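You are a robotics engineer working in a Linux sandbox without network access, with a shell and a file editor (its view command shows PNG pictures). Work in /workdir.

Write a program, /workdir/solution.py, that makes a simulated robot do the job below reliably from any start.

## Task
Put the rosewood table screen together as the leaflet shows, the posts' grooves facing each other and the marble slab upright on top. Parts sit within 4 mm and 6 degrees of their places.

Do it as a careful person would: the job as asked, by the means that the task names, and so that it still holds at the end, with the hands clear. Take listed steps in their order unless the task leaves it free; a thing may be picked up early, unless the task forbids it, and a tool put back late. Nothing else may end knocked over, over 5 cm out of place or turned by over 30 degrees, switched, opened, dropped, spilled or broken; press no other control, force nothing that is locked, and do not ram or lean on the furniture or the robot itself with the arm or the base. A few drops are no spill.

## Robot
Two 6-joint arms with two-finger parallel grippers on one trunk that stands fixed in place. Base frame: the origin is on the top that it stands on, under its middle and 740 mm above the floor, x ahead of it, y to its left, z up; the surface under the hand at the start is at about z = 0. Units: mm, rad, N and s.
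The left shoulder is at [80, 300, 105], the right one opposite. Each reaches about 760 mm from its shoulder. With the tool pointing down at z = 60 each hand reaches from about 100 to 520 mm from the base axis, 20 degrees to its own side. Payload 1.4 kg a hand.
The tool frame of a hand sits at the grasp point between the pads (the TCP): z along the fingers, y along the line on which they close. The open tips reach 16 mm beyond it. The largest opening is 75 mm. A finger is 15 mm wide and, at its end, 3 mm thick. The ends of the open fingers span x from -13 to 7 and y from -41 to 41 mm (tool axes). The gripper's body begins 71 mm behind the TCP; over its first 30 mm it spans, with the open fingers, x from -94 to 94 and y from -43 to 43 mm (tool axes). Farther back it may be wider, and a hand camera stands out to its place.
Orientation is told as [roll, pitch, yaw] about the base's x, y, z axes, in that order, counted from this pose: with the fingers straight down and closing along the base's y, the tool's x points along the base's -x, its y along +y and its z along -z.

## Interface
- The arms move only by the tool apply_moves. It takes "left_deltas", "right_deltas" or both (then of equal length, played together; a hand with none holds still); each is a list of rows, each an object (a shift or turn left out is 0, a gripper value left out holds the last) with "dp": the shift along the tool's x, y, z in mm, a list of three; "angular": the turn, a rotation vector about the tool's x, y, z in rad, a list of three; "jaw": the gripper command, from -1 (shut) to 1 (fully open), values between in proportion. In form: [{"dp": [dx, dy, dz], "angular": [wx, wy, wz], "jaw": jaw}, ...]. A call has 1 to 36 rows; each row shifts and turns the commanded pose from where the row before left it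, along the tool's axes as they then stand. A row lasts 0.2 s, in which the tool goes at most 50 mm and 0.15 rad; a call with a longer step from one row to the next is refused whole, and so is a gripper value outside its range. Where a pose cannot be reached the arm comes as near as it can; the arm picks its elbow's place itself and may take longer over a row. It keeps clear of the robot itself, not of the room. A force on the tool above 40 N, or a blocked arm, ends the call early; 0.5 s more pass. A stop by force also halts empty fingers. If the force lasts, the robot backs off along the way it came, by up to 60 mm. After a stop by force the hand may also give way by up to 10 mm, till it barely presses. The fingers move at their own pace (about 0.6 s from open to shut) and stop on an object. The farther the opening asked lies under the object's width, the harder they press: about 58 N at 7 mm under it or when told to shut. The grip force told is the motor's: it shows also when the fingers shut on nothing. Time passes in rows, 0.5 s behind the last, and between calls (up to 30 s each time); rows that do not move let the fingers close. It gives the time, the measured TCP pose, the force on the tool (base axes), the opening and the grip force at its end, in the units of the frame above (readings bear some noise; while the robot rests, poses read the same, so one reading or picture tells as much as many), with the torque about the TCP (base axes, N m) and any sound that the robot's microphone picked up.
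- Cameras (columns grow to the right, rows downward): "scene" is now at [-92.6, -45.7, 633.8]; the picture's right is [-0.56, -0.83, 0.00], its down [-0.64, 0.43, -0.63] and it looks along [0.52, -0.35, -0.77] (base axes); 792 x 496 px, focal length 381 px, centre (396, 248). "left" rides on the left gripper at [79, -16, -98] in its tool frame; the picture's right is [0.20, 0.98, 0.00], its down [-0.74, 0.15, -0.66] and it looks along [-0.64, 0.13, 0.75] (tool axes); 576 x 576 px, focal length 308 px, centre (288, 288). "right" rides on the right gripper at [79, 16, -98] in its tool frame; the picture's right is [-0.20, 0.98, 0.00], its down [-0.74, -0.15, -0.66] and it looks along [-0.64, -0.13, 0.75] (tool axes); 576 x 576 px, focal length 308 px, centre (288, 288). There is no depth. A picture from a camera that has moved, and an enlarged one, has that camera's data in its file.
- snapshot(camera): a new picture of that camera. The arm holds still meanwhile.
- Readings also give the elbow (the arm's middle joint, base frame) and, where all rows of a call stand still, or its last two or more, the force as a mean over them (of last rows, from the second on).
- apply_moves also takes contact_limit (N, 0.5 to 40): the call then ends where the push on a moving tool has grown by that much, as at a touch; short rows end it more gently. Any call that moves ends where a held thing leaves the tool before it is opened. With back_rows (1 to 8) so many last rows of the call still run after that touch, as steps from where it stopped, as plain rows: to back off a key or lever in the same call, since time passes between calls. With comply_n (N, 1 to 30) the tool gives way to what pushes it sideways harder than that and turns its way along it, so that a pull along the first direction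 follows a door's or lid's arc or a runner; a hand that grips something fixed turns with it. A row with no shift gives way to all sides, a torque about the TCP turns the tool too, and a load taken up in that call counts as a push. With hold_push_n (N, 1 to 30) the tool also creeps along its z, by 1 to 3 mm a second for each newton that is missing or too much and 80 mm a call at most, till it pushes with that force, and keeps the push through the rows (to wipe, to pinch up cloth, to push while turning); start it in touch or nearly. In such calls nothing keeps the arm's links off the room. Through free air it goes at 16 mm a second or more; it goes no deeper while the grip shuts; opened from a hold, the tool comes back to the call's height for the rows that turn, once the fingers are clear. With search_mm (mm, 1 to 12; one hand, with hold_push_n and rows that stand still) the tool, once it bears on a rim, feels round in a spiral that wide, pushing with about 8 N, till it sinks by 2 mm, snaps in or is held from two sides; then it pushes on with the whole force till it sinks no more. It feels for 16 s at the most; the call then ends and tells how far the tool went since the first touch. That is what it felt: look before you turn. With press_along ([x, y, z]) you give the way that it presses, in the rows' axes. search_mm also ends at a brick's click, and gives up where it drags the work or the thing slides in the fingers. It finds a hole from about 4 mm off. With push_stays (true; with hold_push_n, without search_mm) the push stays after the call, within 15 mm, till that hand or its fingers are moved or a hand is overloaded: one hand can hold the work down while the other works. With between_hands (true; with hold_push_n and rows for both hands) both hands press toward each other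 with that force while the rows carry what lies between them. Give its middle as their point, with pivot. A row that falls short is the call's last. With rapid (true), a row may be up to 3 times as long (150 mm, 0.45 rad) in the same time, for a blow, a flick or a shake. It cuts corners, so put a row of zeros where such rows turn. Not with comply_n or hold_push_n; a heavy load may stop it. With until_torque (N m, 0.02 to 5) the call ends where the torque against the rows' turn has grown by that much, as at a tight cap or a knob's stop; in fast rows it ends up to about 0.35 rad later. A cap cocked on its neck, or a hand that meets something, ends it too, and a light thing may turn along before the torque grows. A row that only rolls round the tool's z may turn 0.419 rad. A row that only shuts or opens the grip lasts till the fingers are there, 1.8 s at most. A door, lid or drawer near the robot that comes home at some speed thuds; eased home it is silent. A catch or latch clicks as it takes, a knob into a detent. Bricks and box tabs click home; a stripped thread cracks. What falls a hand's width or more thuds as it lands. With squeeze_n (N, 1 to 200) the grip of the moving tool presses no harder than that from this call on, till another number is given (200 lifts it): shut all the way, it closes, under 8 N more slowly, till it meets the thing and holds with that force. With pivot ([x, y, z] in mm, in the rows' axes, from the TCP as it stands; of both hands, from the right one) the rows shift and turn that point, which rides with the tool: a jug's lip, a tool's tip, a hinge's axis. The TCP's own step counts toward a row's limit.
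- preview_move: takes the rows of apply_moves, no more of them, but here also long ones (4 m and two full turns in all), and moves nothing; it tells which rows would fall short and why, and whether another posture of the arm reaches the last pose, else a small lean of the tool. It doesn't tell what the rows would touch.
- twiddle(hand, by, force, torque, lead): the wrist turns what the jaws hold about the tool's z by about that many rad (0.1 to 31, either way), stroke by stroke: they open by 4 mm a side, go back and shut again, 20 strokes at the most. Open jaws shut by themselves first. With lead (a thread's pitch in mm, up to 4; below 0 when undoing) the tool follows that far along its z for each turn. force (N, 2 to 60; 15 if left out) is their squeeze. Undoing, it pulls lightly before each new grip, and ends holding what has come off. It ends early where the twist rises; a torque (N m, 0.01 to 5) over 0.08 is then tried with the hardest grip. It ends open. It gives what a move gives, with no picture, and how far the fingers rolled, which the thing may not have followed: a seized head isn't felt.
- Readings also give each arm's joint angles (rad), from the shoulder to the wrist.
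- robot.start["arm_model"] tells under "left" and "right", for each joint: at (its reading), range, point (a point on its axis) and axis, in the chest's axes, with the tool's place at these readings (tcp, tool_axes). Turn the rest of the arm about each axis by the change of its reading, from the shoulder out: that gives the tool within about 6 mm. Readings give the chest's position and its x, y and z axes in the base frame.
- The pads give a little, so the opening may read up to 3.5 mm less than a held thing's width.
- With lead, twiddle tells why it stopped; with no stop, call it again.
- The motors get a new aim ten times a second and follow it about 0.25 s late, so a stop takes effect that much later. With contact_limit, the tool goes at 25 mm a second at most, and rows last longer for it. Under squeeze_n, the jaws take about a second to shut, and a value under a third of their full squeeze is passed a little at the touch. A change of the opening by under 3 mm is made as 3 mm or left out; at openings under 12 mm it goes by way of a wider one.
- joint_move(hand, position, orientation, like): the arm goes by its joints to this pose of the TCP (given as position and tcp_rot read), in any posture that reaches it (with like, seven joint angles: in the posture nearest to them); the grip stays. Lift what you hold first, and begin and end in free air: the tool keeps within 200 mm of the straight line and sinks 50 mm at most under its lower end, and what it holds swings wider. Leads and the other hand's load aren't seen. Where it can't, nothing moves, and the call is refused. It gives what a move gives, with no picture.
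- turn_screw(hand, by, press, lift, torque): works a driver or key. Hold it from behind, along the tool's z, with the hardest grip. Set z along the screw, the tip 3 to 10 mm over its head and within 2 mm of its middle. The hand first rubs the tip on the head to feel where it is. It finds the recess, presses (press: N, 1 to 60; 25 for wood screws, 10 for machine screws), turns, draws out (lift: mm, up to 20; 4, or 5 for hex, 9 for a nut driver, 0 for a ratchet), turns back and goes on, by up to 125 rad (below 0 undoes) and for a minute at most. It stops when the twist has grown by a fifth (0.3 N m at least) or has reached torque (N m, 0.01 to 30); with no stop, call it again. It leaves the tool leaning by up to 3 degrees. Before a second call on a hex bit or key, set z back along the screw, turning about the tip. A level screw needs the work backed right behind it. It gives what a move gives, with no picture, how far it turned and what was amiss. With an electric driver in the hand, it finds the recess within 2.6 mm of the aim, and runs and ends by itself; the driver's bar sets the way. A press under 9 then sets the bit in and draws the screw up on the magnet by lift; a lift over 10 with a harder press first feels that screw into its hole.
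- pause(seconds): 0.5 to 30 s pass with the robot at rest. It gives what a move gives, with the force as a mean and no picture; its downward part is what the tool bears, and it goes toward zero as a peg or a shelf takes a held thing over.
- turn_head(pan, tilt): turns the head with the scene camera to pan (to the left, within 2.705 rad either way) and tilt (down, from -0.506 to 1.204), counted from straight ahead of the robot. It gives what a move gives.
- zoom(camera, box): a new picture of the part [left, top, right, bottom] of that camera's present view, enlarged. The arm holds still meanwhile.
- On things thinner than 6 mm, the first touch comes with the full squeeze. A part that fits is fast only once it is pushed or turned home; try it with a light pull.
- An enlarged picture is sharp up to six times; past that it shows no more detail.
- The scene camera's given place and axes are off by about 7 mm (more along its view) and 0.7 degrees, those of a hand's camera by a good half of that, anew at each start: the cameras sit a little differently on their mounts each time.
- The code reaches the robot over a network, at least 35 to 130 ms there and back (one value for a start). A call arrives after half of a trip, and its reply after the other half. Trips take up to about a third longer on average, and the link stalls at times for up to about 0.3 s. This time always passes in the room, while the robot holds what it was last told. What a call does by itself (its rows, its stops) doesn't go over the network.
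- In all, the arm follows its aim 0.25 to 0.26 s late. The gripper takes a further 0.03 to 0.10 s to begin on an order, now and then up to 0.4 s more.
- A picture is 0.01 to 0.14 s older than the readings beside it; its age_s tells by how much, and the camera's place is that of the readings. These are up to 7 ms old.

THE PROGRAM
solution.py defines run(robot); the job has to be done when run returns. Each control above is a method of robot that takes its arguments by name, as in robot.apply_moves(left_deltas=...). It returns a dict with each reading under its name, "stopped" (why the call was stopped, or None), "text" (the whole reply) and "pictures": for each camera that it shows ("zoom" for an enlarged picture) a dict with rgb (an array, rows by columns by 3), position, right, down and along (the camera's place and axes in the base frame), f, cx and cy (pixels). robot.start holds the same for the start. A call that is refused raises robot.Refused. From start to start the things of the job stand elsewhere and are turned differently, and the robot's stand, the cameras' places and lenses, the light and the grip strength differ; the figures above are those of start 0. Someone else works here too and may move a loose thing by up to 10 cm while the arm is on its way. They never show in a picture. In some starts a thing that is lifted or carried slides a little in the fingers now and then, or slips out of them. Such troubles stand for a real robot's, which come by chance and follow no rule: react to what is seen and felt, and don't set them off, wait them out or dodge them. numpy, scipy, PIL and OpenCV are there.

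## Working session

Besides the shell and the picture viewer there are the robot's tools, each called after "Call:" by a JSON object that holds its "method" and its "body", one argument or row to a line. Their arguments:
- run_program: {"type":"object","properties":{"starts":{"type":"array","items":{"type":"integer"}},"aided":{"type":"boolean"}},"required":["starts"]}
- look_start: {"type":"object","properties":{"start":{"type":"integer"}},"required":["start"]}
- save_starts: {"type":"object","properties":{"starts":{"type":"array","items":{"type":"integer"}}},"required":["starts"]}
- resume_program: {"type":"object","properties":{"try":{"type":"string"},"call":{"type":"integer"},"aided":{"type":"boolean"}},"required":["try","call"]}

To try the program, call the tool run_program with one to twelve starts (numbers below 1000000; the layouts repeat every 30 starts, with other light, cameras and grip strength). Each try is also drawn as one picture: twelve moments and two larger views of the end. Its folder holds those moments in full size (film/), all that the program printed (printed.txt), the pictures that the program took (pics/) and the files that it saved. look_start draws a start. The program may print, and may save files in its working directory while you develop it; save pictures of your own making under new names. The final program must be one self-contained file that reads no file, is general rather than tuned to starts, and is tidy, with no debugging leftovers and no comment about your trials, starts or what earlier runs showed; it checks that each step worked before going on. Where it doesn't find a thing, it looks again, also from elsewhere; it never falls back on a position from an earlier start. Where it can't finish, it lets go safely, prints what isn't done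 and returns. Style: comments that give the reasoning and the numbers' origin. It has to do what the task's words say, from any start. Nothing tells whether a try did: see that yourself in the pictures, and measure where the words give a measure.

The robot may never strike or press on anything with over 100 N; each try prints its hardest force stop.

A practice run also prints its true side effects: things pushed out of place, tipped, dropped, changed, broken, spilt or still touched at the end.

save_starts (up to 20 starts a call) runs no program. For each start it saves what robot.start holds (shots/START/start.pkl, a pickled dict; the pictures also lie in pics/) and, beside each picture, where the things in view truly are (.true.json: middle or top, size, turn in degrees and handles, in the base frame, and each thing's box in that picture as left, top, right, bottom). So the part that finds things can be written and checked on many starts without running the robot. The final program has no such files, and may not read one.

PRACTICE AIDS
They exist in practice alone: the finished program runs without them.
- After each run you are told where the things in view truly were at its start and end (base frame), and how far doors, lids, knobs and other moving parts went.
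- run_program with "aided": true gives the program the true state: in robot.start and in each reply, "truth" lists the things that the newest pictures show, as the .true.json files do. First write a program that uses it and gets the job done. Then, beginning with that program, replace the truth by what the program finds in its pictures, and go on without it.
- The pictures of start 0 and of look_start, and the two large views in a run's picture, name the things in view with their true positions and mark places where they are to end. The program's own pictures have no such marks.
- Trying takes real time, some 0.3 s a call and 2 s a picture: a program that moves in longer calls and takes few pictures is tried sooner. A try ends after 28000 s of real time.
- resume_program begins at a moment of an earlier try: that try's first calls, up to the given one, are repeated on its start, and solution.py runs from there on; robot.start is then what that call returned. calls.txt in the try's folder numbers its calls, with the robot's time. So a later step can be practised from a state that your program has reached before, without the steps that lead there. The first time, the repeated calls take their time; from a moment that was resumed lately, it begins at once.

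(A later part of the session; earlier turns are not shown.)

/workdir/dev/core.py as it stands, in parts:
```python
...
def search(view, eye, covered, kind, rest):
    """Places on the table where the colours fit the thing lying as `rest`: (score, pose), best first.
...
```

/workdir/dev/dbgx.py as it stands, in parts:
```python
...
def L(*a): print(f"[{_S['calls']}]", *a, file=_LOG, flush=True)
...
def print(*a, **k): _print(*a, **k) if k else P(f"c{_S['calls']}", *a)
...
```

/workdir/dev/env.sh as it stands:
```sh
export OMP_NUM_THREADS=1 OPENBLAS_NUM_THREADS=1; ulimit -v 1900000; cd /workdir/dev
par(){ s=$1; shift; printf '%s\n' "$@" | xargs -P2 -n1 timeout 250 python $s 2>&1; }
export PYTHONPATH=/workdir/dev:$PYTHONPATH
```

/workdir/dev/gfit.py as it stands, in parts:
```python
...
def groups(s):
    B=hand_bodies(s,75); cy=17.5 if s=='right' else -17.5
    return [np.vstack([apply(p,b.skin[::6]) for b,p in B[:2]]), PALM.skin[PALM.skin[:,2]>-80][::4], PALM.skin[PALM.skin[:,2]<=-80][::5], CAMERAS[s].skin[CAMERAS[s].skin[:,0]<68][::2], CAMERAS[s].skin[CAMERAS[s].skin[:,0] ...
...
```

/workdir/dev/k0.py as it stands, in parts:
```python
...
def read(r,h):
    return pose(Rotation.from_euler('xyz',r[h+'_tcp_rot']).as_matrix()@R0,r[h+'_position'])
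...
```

Call:
{"method": "run_program", "body": {
  "starts": [128,121,124,117,133,134]
}}

```text
start 128: the program ran to its end; ended at 1075 s after 630 calls; force stops 0; side effects: none; picture: runs/047_start128/film.png
truly, at the start (base frame, mm): screen stand middle [273.0, -202.0, 14.0], turned 74.0 degrees; grooved post middle [174.0, -445.0, 9.0], turned 62.0 degrees; grooved post middle [390.0, -440.0, 9.0], turned 94.0 degrees; carved bracket middle [306.0, 103.0, 46.0], turned -178.0 degrees; carved bracket middle [307.0, 63.0, 46.0], turned -178.0 degrees; carved bracket middle [308.0, 23.0, 46.0], turned -178.0 degrees; carved bracket middle [309.0, -17.0, 46.0], turned -178.0 degrees; carved panel middle [355.0, 44.0, 25.0], turned -88.0 degrees; cross rail middle [116.0, -108.0, 8.0], turned -68.0 degrees; marble slab middle [401.0, 46.0, 89.0], turned -88.0 degrees; small block middle [378.0, 275.0, 11.0], turned 10.0 degrees; large cap block middle [413.0, 360.0, 18.0], turned -82.0 degrees; leaflet middle [532.0, -305.0, 133.0], turned -89.0 degrees; small block middle [388.0, 210.0, 11.0], turned -76.0 degrees; small block middle [306.0, 307.0, 11.0], turned -87.0 degrees; small block middle [306.0, 239.0, 11.0], turned -99.0 degrees
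truly, at the end (base frame, mm): screen stand middle [284.0, -130.0, 14.0], turned 1.0 degrees; grooved post middle [205.0, -131.0, 82.0], turned 1.0 degrees; grooved post middle [362.0, -128.0, 82.0], turned -180.0 degrees; carved bracket middle [362.0, -100.0, 53.0], turned 91.0 degrees; carved bracket middle [206.0, -102.0, 53.0], turned 91.0 degrees; carved bracket middle [207.0, -160.0, 53.0], turned -89.0 degrees; carved panel middle [284.0, -130.0, 47.0], turned -179.0 degrees; cross rail middle [284.0, -130.0, 74.0], turned -179.0 degrees; marble slab middle [283.0, -130.0, 164.0], turned -179.0 degrees; small block middle [306.0, 375.0, 11.0], turned -6.0 degrees; small block middle [238.0, 375.0, 11.0], turned -83.0 degrees; small block middle [306.0, 307.0, 11.0], turned -87.0 degrees; small block middle [238.0, 307.0, 11.0], turned 5.0 degrees; column plinth middle [328.0, 500.0, 69.0], turned -90.0 degrees; large cap block middle [413.0, 360.0, 18.0], turned -82.0 degrees; small block middle [306.0, 239.0, 11.0], turned -99.0 degrees
c545 The slab does not go home.
c630 The screen is put together.
sdr> sdr> p1r* p2r p2r b1r b2r* b3l b3l b4l* plr rlr sbr**************** sbr
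end calls 630 pics 188 real 1160s sim 1075s

start 121: the program ran to its end; ended at 1029 s after 662 calls; force stops 0; side effects: none; picture: runs/047_start121/film.png
truly, at the start (base frame, mm): screen stand middle [229.0, -199.0, 14.0], turned -82.0 degrees; grooved post middle [340.0, -385.0, 9.0], turned 86.0 degrees; grooved post middle [280.0, -416.0, 9.0], turned 79.0 degrees; carved bracket middle [145.0, 70.0, 46.0], turned -146.0 degrees; carved bracket middle [167.0, 37.0, 46.0], turned -146.0 degrees; carved bracket middle [190.0, 4.0, 46.0], turned -146.0 degrees; carved bracket middle [212.0, -29.0, 46.0], turned -146.0 degrees; carved panel middle [218.0, 48.0, 25.0], turned -56.0 degrees; cross rail middle [120.0, -441.0, 8.0], turned 80.0 degrees; marble slab middle [256.0, 74.0, 89.0], turned -56.0 degrees; small block middle [378.0, 275.0, 11.0], turned 10.0 degrees; large cap block middle [413.0, 360.0, 18.0], turned -82.0 degrees; small block middle [388.0, 210.0, 11.0], turned -76.0 degrees; small block middle [306.0, 307.0, 11.0], turned -87.0 degrees; leaflet middle [548.0, -311.0, 133.0], turned -109.0 degrees; small block middle [306.0, 239.0, 11.0], turned -99.0 degrees
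truly, at the end (base frame, mm): screen stand middle [315.0, -141.0, 14.0], turned -2.0 degrees; grooved post middle [237.0, -139.0, 82.0], turned -2.0 degrees; grooved post middle [393.0, -143.0, 82.0], turned 179.0 degrees; carved bracket middle [394.0, -114.0, 53.0], turned 88.0 degrees; carved bracket middle [238.0, -110.0, 53.0], turned 88.0 degrees; carved bracket middle [237.0, -168.0, 53.0], turned -91.0 degrees; carved panel middle [315.0, -141.0, 47.0], turned 178.0 degrees; cross rail middle [314.0, -141.0, 74.0], turned 178.0 degrees; marble slab middle [316.0, -141.0, 164.0], turned 179.0 degrees; small block middle [306.0, 375.0, 11.0], turned -6.0 degrees; small block middle [238.0, 375.0, 11.0], turned -83.0 degrees; small block middle [306.0, 307.0, 11.0], turned -87.0 degrees; small block middle [238.0, 307.0, 11.0], turned 5.0 degrees; column plinth middle [328.0, 500.0, 69.0], turned -90.0 degrees; large cap block middle [413.0, 360.0, 18.0], turned -82.0 degrees; small block middle [306.0, 239.0, 11.0], turned -99.0 degrees
c76 Trouble: not found: rail.
SHORT 549 ["right hand out of reach, approached as far as the arm can: row 1 (row 1: the arm would meet the robot's body; short by 7.0 mm and 0.0 rad)"]
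c549 Trouble: the hand does not get to the rail.
c662 The screen is put together.
sdr> sdr> p2r* p1r* p1r b1r b2r* b3r> b3r b4l> b4l> b4r plr rlr rlr sbr
end calls 662 pics 211 real 1105s sim 1029s

start 124: the program ran to its end; ended at 1099 s after 648 calls; force stops 0; side effects: none; picture: runs/047_start124/film.png
truly, at the start (base frame, mm): screen stand middle [254.0, -291.0, 14.0], turned 137.0 degrees; grooved post middle [141.0, -495.0, 9.0], turned 68.0 degrees; grooved post middle [324.0, -572.0, 9.0], turned 81.0 degrees; carved bracket middle [272.0, -1.0, 46.0], turned -166.0 degrees; carved bracket middle [282.0, -40.0, 46.0], turned -166.0 degrees; carved bracket middle [291.0, -79.0, 46.0], turned -166.0 degrees; carved bracket middle [301.0, -118.0, 46.0], turned -166.0 degrees; carved panel middle [333.0, -48.0, 25.0], turned -76.0 degrees; cross rail middle [407.0, -563.0, 8.0], turned -81.0 degrees; marble slab middle [378.0, -37.0, 89.0], turned -76.0 degrees; large cap block middle [413.0, 260.0, 18.0], turned -82.0 degrees; small block middle [306.0, 275.0, 11.0], turned -6.0 degrees; leaflet middle [542.0, -257.0, 133.0], turned -88.0 degrees; column plinth middle [328.0, 400.0, 69.0], turned -90.0 degrees; small block middle [378.0, 175.0, 11.0], turned 10.0 degrees; small block middle [306.0, 207.0, 11.0], turned -87.0 degrees
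truly, at the end (base frame, mm): screen stand middle [294.0, -220.0, 14.0], turned 164.0 degrees; grooved post middle [218.0, -198.0, 82.0], turned -16.0 degrees; grooved post middle [369.0, -241.0, 82.0], turned 164.0 degrees; carved bracket middle [377.0, -214.0, 53.0], turned 74.0 degrees; carved bracket middle [227.0, -170.0, 53.0], turned 74.0 degrees; carved bracket middle [211.0, -226.0, 53.0], turned -106.0 degrees; carved panel middle [293.0, -219.0, 47.0], turned 164.0 degrees; cross rail middle [293.0, -219.0, 74.0], turned -16.0 degrees; marble slab middle [293.0, -219.0, 164.0], turned 164.0 degrees; column plinth middle [328.0, 400.0, 69.0], turned -90.0 degrees; small block middle [306.0, 275.0, 11.0], turned -6.0 degrees; small block middle [238.0, 275.0, 11.0], turned -83.0 degrees; large cap block middle [413.0, 260.0, 18.0], turned -82.0 degrees; small block middle [306.0, 207.0, 11.0], turned -87.0 degrees; small block middle [238.0, 207.0, 11.0], turned 5.0 degrees; small block middle [378.0, 175.0, 11.0], turned 10.0 degrees
c604 The slab does not go home.
c648 The screen is put together.
sdr> sdr> p1r> p1r p2r> p2r* p2r b1r b2r b3l b3l* b4r> b4r* plr rlr sbr********
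end calls 648 pics 193 real 1226s sim 1099s

start 117: the program ran to its end; ended at 1160 s after 720 calls; force stops 0; side effects: none; picture: runs/047_start117/film.png
truly, at the start (base frame, mm): screen stand middle [281.0, 94.0, 14.0], turned -144.0 degrees; grooved post middle [77.0, 142.0, 9.0], turned 41.0 degrees; grooved post middle [86.0, -35.0, 9.0], turned 33.0 degrees; carved bracket middle [323.0, 468.0, 46.0], turned 157.0 degrees; carved bracket middle [308.0, 431.0, 46.0], turned 157.0 degrees; carved bracket middle [293.0, 394.0, 46.0], turned 157.0 degrees; carved bracket middle [277.0, 357.0, 46.0], turned 157.0 degrees; carved panel middle [345.0, 394.0, 25.0], turned -113.0 degrees; cross rail middle [167.0, -97.0, 8.0], turned -106.0 degrees; marble slab middle [387.0, 376.0, 89.0], turned -113.0 degrees; slotted holder middle [341.0, 396.0, 11.0], turned -113.0 degrees; leaflet middle [499.0, -37.0, 133.0], turned -131.0 degrees; small block middle [598.0, 544.0, 11.0], turned -40.0 degrees; small block middle [598.0, 448.0, 11.0], turned -144.0 degrees
truly, at the end (base frame, mm): screen stand middle [261.0, 54.0, 14.0], turned -63.0 degrees; grooved post middle [297.0, -15.0, 82.0], turned 118.0 degrees; grooved post middle [225.0, 123.0, 82.0], turned -63.0 degrees; carved bracket middle [199.0, 110.0, 53.0], turned -153.0 degrees; carved bracket middle [271.0, -28.0, 53.0], turned -152.0 degrees; carved bracket middle [251.0, 137.0, 53.0], turned 28.0 degrees; carved bracket middle [323.0, -2.0, 53.0], turned 28.0 degrees; carved panel middle [261.0, 54.0, 47.0], turned 118.0 degrees; cross rail middle [261.0, 54.0, 74.0], turned -62.0 degrees; marble slab middle [261.0, 54.0, 164.0], turned 118.0 degrees; slotted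 holder middle [342.0, 395.0, 11.0], turned -112.0 degrees; leaflet middle [499.0, -37.0, 133.0], turned -131.0 degrees
c659 Trouble: not found: panel.
c693 Trouble: no way is found to go on.
c702 Trouble: no way is found to go on.
c711 Trouble: no way is found to go on.
c720 Trouble: no way is found to go on.
EXC SystemError('max troubles')
sdl> sdl> p1l> p1l p2l> p2r p2r* p2r b4l b3l b2l* b1l> b1l pll rll sbl None None None None
end calls 720 pics 228 real 1249s sim 1160s

start 133: the program ran to its end; ended at 886 s after 544 calls; force stops 0; side effects: none; picture: runs/047_start133/film.png
truly, at the start (base frame, mm): screen stand middle [317.0, -216.0, 14.0], turned 180.0 degrees; grooved post middle [169.0, -403.0, 9.0], turned 62.0 degrees; grooved post middle [257.0, -445.0, 9.0], turned 100.0 degrees; carved bracket middle [210.0, 65.0, 46.0], turned 152.0 degrees; carved bracket middle [191.0, 29.0, 46.0], turned 152.0 degrees; carved bracket middle [172.0, -6.0, 46.0], turned 152.0 degrees; carved bracket middle [153.0, -41.0, 46.0], turned 152.0 degrees; carved panel middle [224.0, -11.0, 25.0], turned -118.0 degrees; cross rail middle [408.0, -417.0, 8.0], turned -69.0 degrees; marble slab middle [264.0, -33.0, 89.0], turned -118.0 degrees; small block middle [378.0, 275.0, 11.0], turned 10.0 degrees; large cap block middle [413.0, 360.0, 18.0], turned -82.0 degrees; small block middle [388.0, 210.0, 11.0], turned -76.0 degrees; small block middle [306.0, 307.0, 11.0], turned -87.0 degrees; small block middle [306.0, 239.0, 11.0], turned -99.0 degrees; small block middle [306.0, 375.0, 11.0], turned -6.0 degrees
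truly, at the end (base frame, mm): screen stand middle [336.0, -303.0, 14.0], turned -149.0 degrees; grooved post middle [403.0, -263.0, 82.0], turned -148.0 degrees; grooved post middle [269.0, -343.0, 82.0], turned 31.0 degrees; carved bracket middle [285.0, -368.0, 53.0], turned -58.0 degrees; carved bracket middle [254.0, -318.0, 53.0], turned 122.0 degrees; carved bracket middle [387.0, -238.0, 53.0], turned 121.0 degrees; carved panel middle [336.0, -303.0, 47.0], turned -149.0 degrees; cross rail middle [336.0, -303.0, 74.0], turned 31.0 degrees; marble slab middle [336.0, -303.0, 164.0], turned -149.0 degrees; small block middle [306.0, 375.0, 11.0], turned -6.0 degrees; small block middle [238.0, 375.0, 11.0], turned -83.0 degrees; small block middle [306.0, 307.0, 11.0], turned -87.0 degrees; small block middle [238.0, 307.0, 11.0], turned 5.0 degrees; column plinth middle [328.0, 500.0, 69.0], turned -90.0 degrees; large cap block middle [413.0, 360.0, 18.0], turned -82.0 degrees; small block middle [306.0, 239.0, 11.0], turned -99.0 degrees
c544 The screen is put together.
sdr> sdr> p2r p2r p1r p1r* b2r b1r b3r b4r plr rlr sbr
end calls 544 pics 150 real 944s sim 886s

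start 134: the program ran to its end; ended at 961 s after 596 calls; force stops 0; side effects: none; picture: runs/047_start134/film.png
truly, at the start (base frame, mm): screen stand middle [203.0, -232.0, 14.0], turned -90.0 degrees; grooved post middle [183.0, -470.0, 9.0], turned 58.0 degrees; grooved post middle [319.0, -338.0, 9.0], turned 101.0 degrees; carved bracket middle [158.0, 97.0, 46.0], turned -161.0 degrees; carved bracket middle [171.0, 59.0, 46.0], turned -161.0 degrees; carved bracket middle [185.0, 21.0, 46.0], turned -161.0 degrees; carved bracket middle [198.0, -17.0, 46.0], turned -161.0 degrees; carved panel middle [223.0, 56.0, 25.0], turned -71.0 degrees; cross rail middle [314.0, -165.0, 8.0], turned 95.0 degrees; marble slab middle [267.0, 71.0, 89.0], turned -71.0 degrees; small block middle [378.0, 275.0, 11.0], turned 10.0 degrees; large cap block middle [413.0, 360.0, 18.0], turned -82.0 degrees; small block middle [388.0, 210.0, 11.0], turned -76.0 degrees; small block middle [306.0, 307.0, 11.0], turned -87.0 degrees; small block middle [306.0, 239.0, 11.0], turned -99.0 degrees; small block middle [306.0, 375.0, 11.0], turned -6.0 degrees
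truly, at the end (base frame, mm): screen stand middle [279.0, -180.0, 14.0], turned 1.0 degrees; grooved post middle [200.0, -182.0, 82.0], turned 1.0 degrees; grooved post middle [357.0, -178.0, 82.0], turned -179.0 degrees; carved bracket middle [202.0, -211.0, 53.0], turned -89.0 degrees; carved bracket middle [356.0, -150.0, 53.0], turned 91.0 degrees; carved bracket middle [201.0, -153.0, 53.0], turned 90.0 degrees; carved panel middle [278.0, -180.0, 47.0], turned -179.0 degrees; cross rail middle [279.0, -180.0, 74.0], turned 1.0 degrees; marble slab middle [277.0, -180.0, 164.0], turned -179.0 degrees; small block middle [306.0, 375.0, 11.0], turned -6.0 degrees; small block middle [238.0, 375.0, 11.0], turned -83.0 degrees; small block middle [306.0, 307.0, 11.0], turned -87.0 degrees; small block middle [238.0, 307.0, 11.0], turned 5.0 degrees; column plinth middle [328.0, 500.0, 69.0], turned -90.0 degrees; large cap block middle [413.0, 360.0, 18.0], turned -82.0 degrees; small block middle [306.0, 239.0, 11.0], turned -99.0 degrees
SHORT 265 ["right hand out of reach, approached as far as the arm can: row 1 (row 1: the arm would meet the robot's body; short by 5.0 mm and 0.0 rad)"]
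c596 The screen is put together.
rlr> rlr> sdr> p1r p2r> p2r p2r b1r b4r b2l b2l b3r> b3r plr rlr sbr
end calls 596 pics 173 real 1010s sim 961s
```

```bash
cd /workdir/dev; . ./env.sh; grep "plan(" ../runs/047_start128/log.txt | tail -2; ./lg 47_start128 503 575 "credit" | cut -c1-130 | head -120
```

```text
[488] ## c488 896s plan(0s) slab:r -> slab tilt 58 drop 0
[602] ## c602 1124s plan(0s) slab:r -> slab tilt 58 drop 0
[503] line to [400.8 38.7 200.6] miss [-1.6 -0.2 -2.7] F [-3.8 -0.7 -4.2] w 13.3
[504] fit 251 c504 r slab True 0.78/0.77/0.78 sh0.41 f 353 [-0.1 -0.3 0.2 -0.1 -0.2 0.4]
[505] fit 252 c505 s post1 True 0.69/0.70/0.70/0.70 sh0.60 f 1115 [0. 0. -0. 0. 0.3 -0.1]
[505] fit 253 c505 s post2 True 0.74/0.73/0.74/0.74 sh0.76 f 1115 [-0. -0. -0. -0. -0.1 0.2]
[505] fit 254 c505 s stand True 0.58/0.58 sh0.58 f 1115 [0. 0. 0. 0. 0. 0.]
[509] fit 255 c509 r slab True 0.80/0.81/0.84 sh0.41 f 354 [-0.1 0. -0. 0. 0. 0. ]
[510] fit 256 c510 s stand True 0.58/0.58 sh0.52 f 1112 [0. -0. 0. -0. 0. 0.]
[511] line to [277.5 -133.6 311.6] miss [0.1 -1.2 -2. ] F [-0.1 1.7 0.1] w 13.3
[512] fit 257 c512 r slab True 0.81/0.86/0.86 sh0.41 f 354 [-0.1 0. -0. 0. 0. -0. ]
[513] fit 258 c513 s stand True 0.58/0.57 sh0.50 f 1112 [-0. 0. 0. 0. 0. 0.]
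[513] tops [-73.4 0. ] [74.3 -0.1]
[514] line to [269.6 -133.7 309.6] miss [-0.3 -0.9 -2.4] F [-0.1 1.1 -0.9] w 13.3
[515] line to [269.6 -133.7 309.6] miss [-0.7 0.4 -1.3] F [-1. 2.8 0.5] w 13.3
[516] line to [269.6 -133.7 309.6] miss [-0.6 -0.4 0.8] F [-0.1 2.5 -1.1] w 13.3
[516] settled [-0.4 -0.1 0.8] rot [-0.4 -0.1 0.1] F [-0.1 2.5 -1.1]
[519] fit 259 c519 s slab True 0.83/0.86/0.86 sh0.09 f 742 [0.6 -1.3 0.1 -0.3 -0.4 -0.3]
[519] fit 260 c519 s stand True 0.55/0.55 sh0.48 f 742 [0.2 -0.7 0.3 -0.1 0. 0.1]
[520] fit 261 c520 r slab True 0.79/0.83/0.84 sh0.41 f 360 [-0. 0. 0. 0. 0. -0.]
[521] fit 262 c521 s stand True 0.55/0.55 sh0.48 f 1181 [0. 0.1 0.1 -0. 0. -0. ]
[521] tops [-73.4 0. ] [74.3 -0.1]
[522] line to [269.6 -133.3 309.3] miss [-0.1 -0.5 1. ] F [0.2 2.6 1.2] w 13.3
[522] settled [0.8 -0.4 0.6] rot [0.3 -0.4 0.1] F [0.2 2.6 1.2]
[522] tops [-73.4 0. ] [74.3 -0.1]
[523] line to [269.6 -133.3 296.3] miss [-0.6 1.4 -4.5] F [-0.3 0.5 0.5] w 13.3
[524] line to [269.6 -133.3 300.5] miss [-1.4 -0.3 1.4] F [0.6 1.2 -0.1] w 13.3
[524] ## rub 3.0 [-1.2 -1. -4.2] -> [-1.4 -0.2 -2.9]
[525] line to [271.6 -133.3 299.1] miss [0.1 -0.4 -1.6] F [-0.8 0.8 -0.1] w 13.3
[526] line to [271.6 -133.3 299.1] miss [0.4 -0.6 0.5] F [-0.8 1.4 0.9] w 13.3
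[526] ## rub 3.0 [0.6 -0.2 -2.9] -> [0.7 0.2 -2.4]
[527] line to [269. -133.3 287.3] miss [-2. 0.8 -9.9] F [0.8 1.3 2.2] w 13.3
[528] line to [269. -133.3 299.9] miss [4.6 -1.2 7. ] F [0.7 0.3 -0.1] w 13.3
[528] ## rub 3.0 [-6.1 -1.3 -12.6] -> [9. 0.1 -2.9]
[529] line to [269. -133.3 287.3] miss [0.4 -1.2 -6.5] F [0.2 1.7 2.6] w 13.3
[530] line to [267. -133.3 295. ] miss [0.2 -0.7 -2.2] F [-0.7 1.8 -0.5] w 13.3
[531] line to [267. -133.3 295. ] miss [3.2 -0.8 2.8] F [-0.7 0.9 2. ] w 13.3
[531] ## rub 3.0 [-3.5 -4.9 -7.7] -> [5.6 -1.2 -3.5]
[532] line to [267. -130.8 290.8] miss [0.4 -0.7 -2.4] F [0. 1.3 -0.6] w 13.3
[533] line to [267. -130.8 290.8] miss [2.1 -1.8 -1.5] F [-0.2 0.8 3.6] w 13.3
[533] ## rub 3.0 [5.6 1.3 -3.5] -> [1.8 -4.1 -5.1]
[534] line to [267.1 -135.8 292.4] miss [-1.4 0.2 -1.4] F [-0.9 3.4 0.8] w 13.3
[535] line to [267.1 -135.8 292.4] miss [0.6 0.1 0.4] F [-0.5 2.5 2. ] w 13.3
[535] ## rub 3.0 [1.9 -9.1 -5.1] -> [1.6 -0.2 -4. ]
[536] line to [264.5 -133.4 291.3] miss [-0.6 -1.3 -1.8] F [0.9 0. 0.2] w 13.3
[537] line to [264.5 -133.4 291.3] miss [0.3 -0.6 -1. ] F [-0.3 1.1 2.4] w 13.3
[537] ## rub 4.0 [-0.9 2.3 -4. ] -> [0.3 -1.5 -5.1]
[538] line to [266. -128.4 292.4] miss [-0.9 -1.9 -0.7] F [1.5 0.4 0.2] w 13.3
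[539] line to [266. -128.4 292.4] miss [0.3 -3.1 0.3] F [0.9 1.7 3.2] w 13.3
[539] ## rub 3.0 [1.7 3.5 -5.1] -> [1. -4.2 -4.4]
[540] line to [266.1 -138.4 291.7] miss [-1.9 2. -1.1] F [-0.4 2.5 0.9] w 13.3
[541] line to [266.1 -138.4 291.7] miss [-0.1 0.5 -0.6] F [-0.7 0.9 3.7] w 13.3
[541] ## rub 3.0 [1.1 -14.2 -4.4] -> [0.2 0.4 -4.8]
[542] line to [262. -133.4 292.1] miss [-1.2 -0.8 -0.9] F [0.5 2. -0.3] w 13.3
[543] line to [262. -133.4 292.1] miss [0.4 -0. -0.5] F [-0.1 1.4 2.6] w 13.3
[543] ## rub 5.0 [-3.9 5.4 -4.8] -> [0.8 -0.6 -5. ]
[544] line to [259.1 -133.4 292.3] miss [-1.1 -0.7 -1.2] F [-1.1 1.1 0.3] w 13.3
[545] line to [259.1 -133.4 292.3] miss [-0. -2.1 -0.4] F [0.7 0.3 2.3] w 13.3
[545] ## rub 5.0 [-2.2 -0.6 -5. ] -> [-0.2 -4. -5.6]
[545] ## c545 The slab does not go home.
[546] line to [259.1 -131.3 307.8] miss [-1.7 -0.7 3.1] F [-0.2 -1. -5.5] w 13.3
[548] fit 263 c548 s stand risenFalse 0.51/0.52 sh0.42 f 1285 [1.1 -0.4 1.5 -0. -0.2 -0.1]
[549] line to [259.1 -131.3 323.8] miss [-1.9 -1.8 2.4] F [0.3 -1.6 -6.1] w 13.3
[550] fit 264 c550 r slab True-MOVED 0.13/0.23/0.66 sh0.40 f 360 [-16.2 -0.4 2.3 -0.1 5.6 0.2]
[551] fit 265 c551 s post1 True 0.68/0.68/0.68/0.68 sh0.38 f 1181 [0. 0. -0. -0. 0.3 -0.1]
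[551] fit 266 c551 s post2 True 0.67/0.68/0.68/0.68 sh0.51 f 1181 [0. 0. -0. -0.1 0.1 0. ]
[551] fit 267 c551 s stand True 0.53/0.54 sh0.46 f 1181 [0.2 -0.1 0.1 -0. -0. -0.1]
[554] fit 268 c554 r slab True 0.68/0.73/0.79 sh0.40 f 308 [-1.4 0.1 -0.3 0. 0.7 0.1]
[555] fit 269 c555 s stand True 0.53/0.53 sh0.49 f 1181 [0.1 -0. 0.1 0. 0. -0. ]
[556] line to [279.9 -133. 309.4] miss [-1.6 0.4 -2.1] F [0.1 2.4 -0.3] w 13.3
[557] fit 270 c557 r slab True 0.68/0.74/0.80 sh0.40 f 308 [-0.9 0.1 -0.2 0.1 0.5 0. ]
[558] fit 271 c558 s stand True 0.54/0.54 sh0.48 f 1181 [0. -0. 0.1 -0. -0. 0. ]
[558] tops [-73.3 0.1] [73.9 -0.3]
[559] line to [272.5 -133.1 307.6] miss [-0.6 -0.8 -2.6] F [0.4 3.1 -0.1] w 13.3
[560] line to [272.5 -133.1 307.6] miss [-0. 0.5 -0.4] F [-0.5 3.5 0.3] w 13.3
[561] line to [272.5 -133.1 307.6] miss [-0.4 0.6 0. ] F [-1.5 3. 0.2] w 13.3
[562] line to [272.5 -133.1 307.6] miss [-0.6 0.5 0.4] F [-0.8 1.7 -0.2] w 13.3
[562] settled [-1.3 0.3 0.7] rot [0. 0.3 -0.1] F [-0.8 1.7 -0.2]
[563] fit 272 c563 s slab True 0.86/0.87/0.87 sh0.09 f 726 [-1.8 1. -0.5 0.3 0.8 0.2]
[563] fit 273 c563 s stand True 0.56/0.56 sh0.46 f 726 [0.1 -0.1 0.1 -0. -0. 0. ]
[564] fit 274 c564 r slab True 0.71/0.76/0.80 sh0.40 f 308 [-0.4 -0. -0. 0. 0.2 -0. ]
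[565] fit 275 c565 s stand True 0.54/0.54 sh0.46 f 1181 [-0. 0.1 0.1 0. -0. -0.1]
[565] tops [-73.3 0.1] [73.9 -0.3]
[566] line to [272.3 -133.2 308. ] miss [0.9 -0.5 0.3] F [0. 1.1 -0.9] w 13.3
[567] line to [272.3 -133.2 308. ] miss [0.5 -1.2 -0.6] F [0.1 1.6 -0.8] w 13.3
[568] line to [272.3 -133.2 308. ] miss [-1.3 1.6 0.3] F [-0.8 2.9 -1.4] w 13.3
[569] line to [272.3 -133.2 308. ] miss [-0.2 0.2 0.4] F [0.1 1.6 -0.4] w 13.3
[569] settled [-0.5 0.4 0.5] rot [-0.1 0.1 0.1] F [0.1 1.6 -0.4]
[569] tops [-73.3 0.1] [73.9 -0.3]
[570] line to [272.2 -133.2 295. ] miss [-0.1 0.5 -3.9] F [0.3 0.2 0.3] w 13.3
[571] line to [272.2 -133.2 298.4] miss [-0.9 0.3 0.5] F [-0.5 1.1 1.4] w 13.3
[571] ## rub 3.0 [-1.2 -0.8 -3.4] -> [-1.1 1.5 -2.8]
[572] line to [274.2 -133.1 297.8] miss [-0. -0.1 -0.5] F [-1.4 2.6 0.6] w 13.3
[573] line to [274.2 -133.1 297.8] miss [-0.7 -0.5 -0.1] F [0. 1.6 1.5] w 13.3
[573] ## rub 3.0 [0.9 1.5 -2.8] -> [-0.5 -0.1 -3. ]
[574] line to [274.2 -130.6 298. ] miss [0.8 -1.6 -0.5] F [0.6 1.4 -0.8] w 13.3
[575] line to [274.2 -130.6 298. ] miss [0.9 -2.9 0.2] F [-0.5 2.3 1.8] w 13.3
[575] ## rub 3.0 [-0.5 2.4 -3. ] -> [1.2 -2.6 -3. ]
```

```bash
cd /workdir/dev; . ./env.sh; ./lg 47_start128 576 630 "credit|fit" | cut -c1-130 | head -60; echo; grep "plan(" ../runs/047_start124/log.txt | tail -1;  ./lg 47_start124 578 648 "credit|fit.* s " | cut -c1-130 | head -90
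```

```text
[576] line to [274.3 -135.6 298. ] miss [-0.4 0.6 -0.5] F [0.8 3.1 -0.1] w 13.3
[577] line to [274.3 -135.6 298. ] miss [-0.1 0.6 -0.1] F [-0.1 1.6 1.5] w 13.3
[577] ## rub 3.0 [1.2 -7.6 -3. ] -> [0.2 1.9 -3.2]
[578] line to [276.7 -133.1 298.2] miss [-0.2 -0. 0.7] F [-1.6 0.7 -0.6] w 13.3
[579] line to [276.7 -133.1 298.2] miss [2.3 0.1 8. ] F [-0.9 1.9 -1.2] w 13.3
[579] ## rub 4.0 [2.6 4.4 -3.2] -> [6.2 4.1 3. ]
[580] line to [273.7 -133.1 286. ] miss [0.7 -0.8 0.5] F [0.1 1.6 -1.3] w 13.3
[581] line to [283.9 -133. 277.5] miss [0.6 -0.8 0.3] F [-0.6 -0.3 -0.6] w 13.3
[582] line to [279.7 -133.1 264.1] miss [1.6 -1. -0.1] F [0.3 -0.9 -3.8] w 13.3
[583] line to [279.7 -133.1 250.3] miss [0.2 1.1 -0.6] F [0.3 1.2 -0.3] w 13.3
[584] line to [279.7 -133.1 236.6] miss [-0.3 1.3 -0.8] F [-1.8 3.5 0.3] w 13.3
[585] line to [279.7 -133.1 222.8] miss [0.4 -0.5 -2.8] F [0.8 1.7 0.2] w 13.3
[586] line to [279.2 -132.6 225.6] miss [0.8 0.1 0.1] F [0.1 2.1 1.4] w 13.3
[587] jaw 30 -> 29.6
[588] line to [279.2 -132.6 245.6] miss [0.7 0.6 4. ] F [0. -1.8 -2.9] w 29.6
[589] line to [279.2 -132.6 281.6] miss [2.1 -0.1 4.7] F [1.6 -2.3 -3.4] w 29.6
[591] line to [277.5 -133. 285.1] miss [2.1 0.2 4.6] F [0. -2. -3.] w 29.6
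[593] ## take stock
[595] ## offsets slab[0.5 0. -0.1] post1[0.3 0. -0. ] post2[-0. -0.1 -0. ]
[602] ## offsets slab[2.9 -0.1 -0.2] post1[0.3 0.1 0.1] post2[1.9 0. -0.1]
[602] ## c602 1124s plan(0s) slab:r -> slab tilt 58 drop 0
[603] jaw 30 -> 29.6
[607] line to [274.5 -132.6 253. ] miss [0.5 -0.2 -0.8] F [2. 1.2 1.7] w 29.6
[609] line to [274.5 -132.6 243.1] miss [0.7 -0.4 -0.4] F [0.4 2. 3. ] w 29.6
[609] settled [0.7 -0.4 -0.4] rot [0.1 -0.1 0.1] F [0.4 2. 3. ]
[610] line to [274.5 -132.6 231.1] miss [1.3 -1. 0. ] F [0.1 1.1 1.3] w 29.6
[611] jaw 0.0 -> 13.7
[611] tops [-73.3 0.2] [78.3 0.1]
[612] line to [276.9 -132.7 229.6] miss [1.6 -0.2 -2.3] F [-1.2 1.1 1.2] w 13.7
[613] line to [276.9 -132.7 229.6] miss [1.4 -0.3 -2.3] F [-1.3 1.4 2.1] w 13.7
[614] line to [275.5 -132.4 231.9] miss [-0.1 0.1 0.2] F [-0.1 1.2 -0.1] w 13.7
[615] jaw 30 -> 29.6
[616] line to [275.5 -132.4 251.9] miss [0.3 -1.4 2.6] F [-0.3 -1.6 -2.5] w 29.6
[617] line to [275.5 -132.4 287.9] miss [0.3 -1.6 3.2] F [-0.2 -1.1 -1.1] w 29.6
[621] ## take stock
[623] ## offsets slab[-0.3 0.1 -1.8] post1[0.3 0.1 0.1] post2[1.9 0. -0.1]
[630] ## offsets slab[1.3 -0.1 -0.6] post1[0.3 -0.1 -0. ] post2[0.5 0.3 -0.1]
[630] ## c630 The screen is put together.
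[630] ## sdr> sdr> p1r* p2r p2r b1r b2r* b3l b3l b4l* plr rlr sbr**************** sbr
[630] ## end calls 630 pics 188 real 1160s sim 1075s

[557] ## c557 1022s plan(0s) slab:r -> slab tilt 58 drop 0
[578] fit 257 c578 r slab True 0.89/0.90/0.91 sh0.30 f 308 [0.3 -0. 0.1 -0. -0. 0. ]
[579] tops [-73.9 -0.3] [74.6 -0.1]
[580] line to [280.7 -214.7 315. ] miss [-1.8 0.2 -1.8] F [-0.9 0.9 -1.6] w 13.8
[581] line to [280.7 -214.7 315. ] miss [1.2 -0.8 0.6] F [1.1 -0.8 -0.5] w 13.8
[582] line to [280.7 -214.7 315. ] miss [0.1 0.2 -0.3] F [0.2 2.5 0.7] w 13.8
[582] settled [0.3 0.3 -0.4] rot [-0.3 -0. -0. ] F [0.2 2.5 0.7]
[584] fit 261 c584 r slab True 0.91/0.92/0.93 sh0.30 f 308 [0.1 0. 0. 0. 0. 0. ]
[585] tops [-73.9 -0.3] [74.7 -0.1]
[586] line to [280.9 -214.4 314.8] miss [0.2 1.7 0.3] F [-0.1 1.2 -1.3] w 13.8
[587] line to [280.9 -214.4 314.8] miss [-0.3 -1.1 -0.4] F [-0.9 1.3 -0.2] w 13.8
[588] line to [280.9 -214.4 314.8] miss [0.4 -1.5 -0.2] F [0.7 0.8 -0.4] w 13.8
[589] line to [280.9 -214.4 314.8] miss [-0. -0.8 0.9] F [0. 0.8 -0.3] w 13.8
[589] settled [-0.1 -1.4 0.9] rot [0.1 -0. -0.2] F [0. 0.8 -0.3]
[589] tops [-73.9 -0.3] [74.7 -0.1]
[590] line to [280.9 -214.4 301.8] miss [-0.2 0.1 -4.6] F [-0.5 1.6 1.5] w 13.8
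[591] line to [280.9 -214.4 305.8] miss [-1.5 0.6 0.4] F [-0.6 2.4 1.4] w 13.8
[591] ## rub 2.9 [-2.7 -2.1 -4. ] -> [-2.6 0.5 -3.2]
[592] line to [282.9 -215. 305. ] miss [-0.7 -0.6 -1.5] F [-0.7 1.5 0.4] w 13.8
[593] line to [282.9 -215. 305. ] miss [1.3 -0.8 5.5] F [0.1 0.8 -1.8] w 13.8
[593] ## rub 2.9 [-0.7 -0.1 -3.2] -> [4.4 1.3 1.4]
[594] line to [280.7 -214.4 292.9] miss [-1.3 -1.3 -5.2] F [-0.4 0.4 0.6] w 13.8
[595] line to [280.7 -214.4 299.2] miss [1.2 -1. 1.8] F [0. -0.2 0.2] w 13.8
[595] ## rub 2.9 [-3.4 -2.3 -6.3] -> [1.8 -0.8 -4.2]
[596] line to [280.7 -214.4 292.9] miss [-0.1 -0.6 -3.9] F [-0.2 1.9 0. ] w 13.8
[597] line to [278.8 -213.8 297.5] miss [-0.5 -1.1 -2.8] F [0.2 0.5 0.1] w 13.8
[598] line to [278.8 -213.8 297.5] miss [1.5 -1.1 1.2] F [-0.3 1.4 1.1] w 13.8
[598] ## rub 2.9 [-3.7 -1.6 -4.7] -> [2. -1.1 -3.1]
[599] line to [279.5 -211.4 296. ] miss [0.2 -0.1 -2.5] F [0.1 1. -1. ] w 13.8
[600] line to [279.5 -211.4 296. ] miss [0.4 0.6 0.8] F [-0.1 1.1 0.5] w 13.8
[600] ## rub 2.9 [2.7 1.3 -3.1] -> [0.8 0.8 -2.2]
[601] line to [289.4 -214.2 284.6] miss [-3.8 2.4 -12.6] F [-2.6 -0.8 0.8] w 13.8
[602] line to [289.4 -214.2 297.7] miss [-0.8 0.9 -1.4] F [0.2 -0.3 0.2] w 13.8
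[602] ## rub 1.9 [-11.6 -0.3 -13.1] -> [-2.6 0.6 -14.6]
[603] line to [289.4 -214.2 299.2] miss [-0.7 0.1 -0.2] F [0.2 -1.7 -0.1] w 13.8
[603] ## rub 2.9 [-2.6 0.6 -14.6] -> [-1.1 0.1 -14.8]
[604] line to [289.4 -214.2 299.4] miss [-0.6 -0. -0.4] F [0.9 -1.6 0.6] w 13.8
[604] ## rub 3.8 [-1.1 0.1 -14.8] -> [-0.5 -0.7 -15.2]
[604] ## c604 The slab does not go home.
[605] line to [290. -214.2 314. ] miss [-0.8 -0.2 0.5] F [0.2 -1.3 -5.1] w 13.8
[608] line to [290. -214.2 330. ] miss [-2.4 1.1 -0.5] F [-0.6 -1.5 -5.6] w 13.8
[609] ## slab slid 3.0
[609] fit 264 c609 r slab True-MOVED 0.62/0.73/0.86 sh0.29 f 372 [4.9 0.5 2.2 0.2 -1.5 -0.1]
[613] fit 268 c613 r slab True 0.86/0.91/0.92 sh0.29 f 308 [1.2 0.2 0.5 0.1 -0.5 -0. ]
[615] line to [288.1 -216.5 318.2] miss [-1.5 0.2 -1.5] F [-0.7 2.6 0.4] w 13.8
[616] fit 270 c616 r slab True 0.85/0.90/0.91 sh0.29 f 308 [0.6 0.1 0.2 0.1 -0.2 -0. ]
[617] tops [-73.8 -0.3] [75.4 -0.3]
[618] line to [279.6 -213.7 315.9] miss [-1.2 0.1 -1.9] F [0.6 1.6 -1. ] w 13.8
[619] line to [279.6 -213.7 315.9] miss [1.7 0.1 0. ] F [0.9 0.9 0.6] w 13.8
[620] line to [279.6 -213.7 315.9] miss [-0.5 0.5 -0.5] F [0.2 2.5 -0.9] w 13.8
[621] line to [279.6 -213.7 315.9] miss [-0.7 1.3 -0.7] F [-0.4 0.6 -0.4] w 13.8
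[621] settled [-0.9 1.2 -0.6] rot [-0.1 0.1 -0.1] F [-0.4 0.6 -0.4]
[623] fit 274 c623 r slab True 0.85/0.90/0.91 sh0.29 f 308 [0.1 0.1 0.1 0.1 -0. -0. ]
[624] tops [-73.8 -0.3] [75.4 -0.3]
[625] line to [279.7 -213.7 315.6] miss [0.1 -0.7 0.8] F [-0.4 1.1 -1.4] w 13.8
[625] settled [0.8 -0.5 0.5] rot [-0.1 -0.2 0.1] F [-0.4 1.1 -1.4]
[625] tops [-73.8 -0.3] [75.4 -0.3]
[626] line to [279.7 -213.7 302.6] miss [-0.4 -0.3 -0.6] F [-0.5 1.9 -1.3] w 13.8
[627] line to [277.5 -213.1 293.6] miss [-0.8 0.2 -0.4] F [0.6 0.4 -1.2] w 13.8
[628] line to [287.4 -216. 285.4] miss [-0.4 -0.4 0.7] F [0.4 -0.9 -1.8] w 13.8
[629] line to [288.2 -216.4 272. ] miss [0. -0. 2.1] F [-0.4 1.4 -1.1] w 13.8
[630] line to [288.2 -216.4 258.2] miss [-0.5 1.3 -0. ] F [-0.5 2.5 0.4] w 13.8
[631] line to [288.2 -216.4 244.5] miss [-0. 0.4 0.2] F [0.1 1. -1.3] w 13.8
[632] line to [288.2 -216.4 230.7] miss [0.1 0.4 -1.7] F [0.3 -1. -1.1] w 13.8
[633] line to [288. -216.9 232.4] miss [0.3 1.5 0.1] F [1.2 1.6 0.8] w 13.8
[634] jaw 30 -> 29.8
[635] line to [288. -216.9 252.4] miss [0.4 0.4 2.9] F [-1.1 -1.2 -1.7] w 29.8
[636] line to [288. -216.9 288.4] miss [0.1 -0.2 3.5] F [-0.4 -0.2 -1.7] w 29.8
[637] fit 276 c637 r stand True 0.67/0.68 sh0.04 f 308 [0.4 1.3 -0.9 0.2 -0.1 -0.1]
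[637] fit 277 c637 r slab True 0.74/0.81/0.80 sh0.28 f 308 [-0.5 -0. -0.2 -0.1 0. 0. ]
[639] ## take stock
[641] ## offsets slab[0.3 -0.1 -0.1] post1[0.1 -0.1 -0. ] post2[0.6 -0.1 -0. ]
[644] fit 280 c644 l holder True 0.93/0.93 sh0.17 f 308 [-0.3 0.1 -0. 0. 0. -0. ]
[644] fit 281 c644 l stand True 0.49/0.49 sh0.51 f 308 [0.1 0.4 -0.6 0.1 -0. 0.1]
[645] fit 282 c645 l post1 True 0.60/0.63/0.62/0.65 sh0.31 f 488 [0. 0. 0.1 0.1 0. 0.2]
[645] fit 283 c645 l post2 True 0.48/0.52/0.49/0.52 sh0.36 f 488 [-0. 0. 0.1 -0.1 -0.4 0. ]
[645] fit 284 c645 l slab True 0.79/0.82/0.84 sh0.35 f 488 [-1.1 -0.3 -0.8 0.6 0.2 0. ]
[648] ## offsets slab[1.2 -0.1 -1.1] post1[0.1 -0.3 0.1] post2[0.6 0. -0.1]
[648] ## c648 The screen is put together.
[648] ## sdr> sdr> p1r> p1r p2r> p2r* p2r b1r b2r b3l b3l* b4r> b4r* plr rlr sbr********
[648] ## end calls 648 pics 193 real 1226s sim 1099s
```

```bash
cd /workdir/dev; . ./env.sh; cat > bars.py <<'EOF'
import re,sys,glob
import numpy as np
def nums(s): return np.array([float(x) for x in re.findall(r'-?\d+\.?\d*', s)])
for d in sorted(sum([glob.glob(f'../runs/{p}_*') for p in sys.argv[1:]], [])):
    try: L=open(d+'/log.txt').read().split('\n')
    except: continue
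    cur=None; out=[]
    for i,l in enumerate(L):
        m=re.search(r'plan\(\d+s\) (\w+):(\w) -> (\w+)? ?.*tilt (\d+)', l)
        if m: cur=m.groups()
        if cur and cur[0] in('slab','rail','panel') and 'tops' in l and 'settled' in L[i-1]:
            # follow
            seq=[]; j=i+1
            if 'line to' not in L[j]: continue
            while j<len(L) and ('line to' in L[j] or '## rub' in L[j] or 'learn' in L[j]):
                if 'line to' in L[j]:
                    a=re.findall(r'\[([^\]]*)\]', L[j]); seq.append(f"{nums(a[1])[2]:.0f}:{nums(a[2])[2]:.0f}")
                elif 'rub' in L[j]:
                    seq.pop(); seq.append('*')
                j+=1
            s=' '.join(x.split(':')[-1] for x in seq[:14])
            out.append(f"{cur[0][:2]}{cur[1]}{cur[3]}: {s}")
    print(d[8:], ' | '.join(out))
EOF
python bars.py 038 039 040 044 045 047 | sed 's/-0/0/g'; cat x4.py | head -40
```

```text
038_start100 pal22: -1 0 2 1 0 0 -1 -2 2 0 0 2 | rar30: 0 1 2 0 -1 0 1 -3 0 | slr50: -1 -1 2 0 0 0 -2 0
038_start105 par22: 0 0 2 -1 0 0 -1 -1 -1 -1 0 | rar22: -1 -1 0 -1 -2 -1 -1 -2 0 | slr58: 0 0 0 -1 0 -1 -2 0
038_start107 
038_start114 par22: 0 -1 1 -1 0 -1 0 0 0 0 0 | rar22: 0 -1 1 -1 -2 -1 -2 -2 0 | slr58: 0 0 2 0 1 0 -2 0
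038_start117 pal30: 0 -1 2 -1 0 0 0 -1 0 1 2 | ral22: -1 0 2 0 -1 -1 -1 -2 0 | sll50: 0 -3 * 4 1 0 -4 -9 1
038_start99 par22: 0 0 2 0 0 0 2 2 1 2 3 | rar22: 0 0 3 2 1 4 2 -2 0 | slr58: 0 0 3 1 1 1 -1 -1
039_start106 par22: 0 -1 1 0 -1 0 -1 -1 -1 0 0 | rar30: 0 0 1 -1 -1 -1 -1 -2 0 | sll82: -6 | sll82: -5 | sll82: 1 -1
039_start107 par22: 0 0 2 0 0 0 0 -1 1 0 2 | rar30: 0 0 1 1 1 0 0 -3 0 | slr58: 0 0 1 0 1 1 -2 -1
039_start109 par22: 0 0 0 -1 0 -1 -1 -1 -2 -1 0 | rar15: -1 -1 1 0 0 -1 0 -2 -1 | slr58: -1 0 1 -1 -1 -1 -1 0
039_start116 par22: 0 0 1 0 -1 -2 -1 0 0 0 1 | rar22: 0 0 1 -1 -1 -1 1 -3 0 | slr58: 0 -1 2 0 0 -1 -2 0
039_start118 par22: 0 -6 * 0 * 1 -1 -1 -1 -1 -2 -4 -10 -1 | rar30: -1 -1 1 0 -1 0 -3 -11 0
039_start97 
040_start106 par22: 0 1 2 0 -1 1 -1 0 0 1 0 | rar30: 0 0 2 -1 0 1 1 -2 0 | sll82: -2 -3 * 3 -1 2 1 -1 -1
040_start118 par22: 0 0 1 0 0 0 1 1 0 1 2 | rar30: 0 0 2 1 1 0 1 -2 0 | slr50: 0 0 2 0 1 0 -2 0
040_start123 pal30: 1 1 4 1 2 0 0 -1 1 0 2 | rar30: 0 -1 2 0 0 0 -1 -3 -1 | slr70: 0 -1 2 -2 -2 -4 -6 0
040_start130 par22: -1 -2 0 -2 -1 -2 0 0 1 1 2 | rar22: -1 -1 2 0 0 0 -1 -3 0 | slr58: -1 -1 1 -1 0 -2 -3 0
040_start97 par22: 1 0 2 0 0 -1 0 0 -4 -9 -1 * 0 * | rar22: 0 -1 2 1 1 1 -2 -10 -2 * -1 * -1 * | slr50: 1 -1 1 0 0 1 -8 0
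044_start106 par30: -1 -1 2 0 0 -1 0 0 0 0 | rar30: 0 0 1 -1 -1 0 2 -2 0 | sll82: -6 * -2 * -1 4 1 0 0 -2 -1
044_start117 
044_start123 pal30: -1 1 2 1 -2 -1 -1 2 1 2 | rar30: 0 -1 0 0 -2 -1 0 -2 0 | slr70: -1 0 -1 0 0 0 -2 0
044_start97 par30: 1 0 1 -1 0 0 -1 0 0 0 | rar30: -4 * -6 * -3 -2 -2 -2 -6 * -5 0 | slr58: 0 0 0 1 0 -1 -2 -1
045_start120 par30: 0 -1 0 0 0 0 0 0 -1 0 | rar30: 0 -2 0 0 0 -1 0 -2 0 | slr58: -6 * 1 * 1 1 1 0 0 -2 0
045_start121 par30: 0 -1 2 0 0 -1 1 0 0 3
045_start122 par30: -1 -2 -1 -2 -1 -2 -2 0 -1 0 | rar30: 0 0 0 -1 0 -1 -1 -2 0 | slr58: 0 0 2 0 1 1 -2 0
045_start124 
045_start125 par30: 0 0 2 -1 0 -1 0 1 -1 1 | rar30: 1 0 1 1 1 0 1 -2 -1 | sll70: -5 * 0 1 -2 -1 0 -2 0
045_start128 par30: 0 -1 0 0 -1 0 -1 -1 0 1 | rar30: -1 -1 2 0 0 0 0 -2 0 | slr58: 0 1 1 1 1 0 -2 0
047_start117 pal22: 0 0 -1 0 -1 -3 -2 -1 0 0 | ral22: 0 1 -2 0 -1 -3 1 -2 0 | sll50: -1 -1 -3 -1 -1 0 -1 -1
047_start121 par30: 0 0 0 0 -1 -3 -1 0 0 2 | rar22: 0 0 0 0 0 1 0 -2 0 | slr58: -1 0 0 -1 0 -1 -2 0
047_start124 par30: 1 0 1 0 0 -1 0 0 0 1 | rar30: -1 0 1 0 -1 -2 0 -1 0 | slr58: -5 * -2 * -5 * -4 -3 * -2 * -13 * * | slr58: -1 0 1 2 0 0 -2 0
047_start128 par30: -1 -1 0 0 0 0 0 1 1 1 | rar30: 0 -1 1 0 0 0 0 -2 0 | slr58: -4 * -2 * -10 * -6 -2 * -2 * -1 * -2 | slr58: -4 * 0 * 0 * 0 * 1 * 0 0 0 -1
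047_start133 par30: 0 0 0 0 0 0 -1 1 -1 1 | rar22: 0 -1 0 -1 0 0 -2 -2 0 | slr58: -1 1 1 0 2 2 -2 0
047_start134 par30: 1 0 1 0 0 0 0 0 0 0 | rar30: -1 0 -1 0 0 0 -1 -3 -1 | slr58: 0 -1 0 0 -1 -2 -2 0

def _tr(arm):
    got = {}
    for cam in ('scene', arm.side):
        t = arm.robot.r.snapshot(camera=cam)['truth']
        for it in t['things'] if isinstance(t, dict) else t:
            if 'post' in it['name'] or 'stand' in it['name']:
                m = np.array(it['centre']); got[it['name'][-4:] + str(np.round(m[:2] / 60))] = (m, it.get('tilt'))
        ps = [v for k, v in sorted(got.items()) if k.startswith('post')]
        if len(ps) == 2: return f'span {np.linalg.norm(ps[0][0] - ps[1][0]):.0f} t{ps[0][1]}/{ps[1][1]}'
    return '?'
_lower = Job.lower
@_wrap(Job, 'lower')
def _(o, s, arm, stages):
    name = s.belief.family(arm.side)[1]
    if name not in BARS: return o(s, arm, stages)
    spot = _S['spot']; held = s.belief.local[name]
    for dx, dy in OPT['errs']:
        near = np.sign(inverse(held)[0, 0])
        s.belief.local[name] = held @ shift(0, dy, 0)
        over, st = s.way_down(name, spot)
        lengthwise, across = (st[2].way[-1] @ s.belief.local[name])[:3, :2].T
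        off = shift(*-dx * near * lengthwise); over = off @ over; st[0] = st[0]._replace(way=[off @ st[0].way[0]])
        arm.settle(over, UP, 1.0, st[0].point); c = _S['calls']
        o(s, arm, st[:3]); a = _tr(arm); n = _S['calls'] - c
        base = st[2].way[-1]
        ys = np.r_[1.25, 2.5, 3.75, 2.5, 1.25, 0, -1.25, -2.5, -3.75, -2.5, -1.25, 0]
        arm.line([shift(*y * across + [0, 0, -0.6 * k]) @ base for k, y in enumerate(ys)])
        P('err', dx, dy, 'calls', n, 'before', a, 'after', _tr(arm))
        arm.line([shift(z=22) @ base, shift(z=8) @ over], 5.0)
        s.belief.local[name] = held
        s.eyes.look(arm.side, [name, 'stand'])
    raise SystemError('done')
@_wrap(Job, 'put')
def _(o, s, move, spot):
    _S['spot'] = spot; return o(s, move, spot)
```

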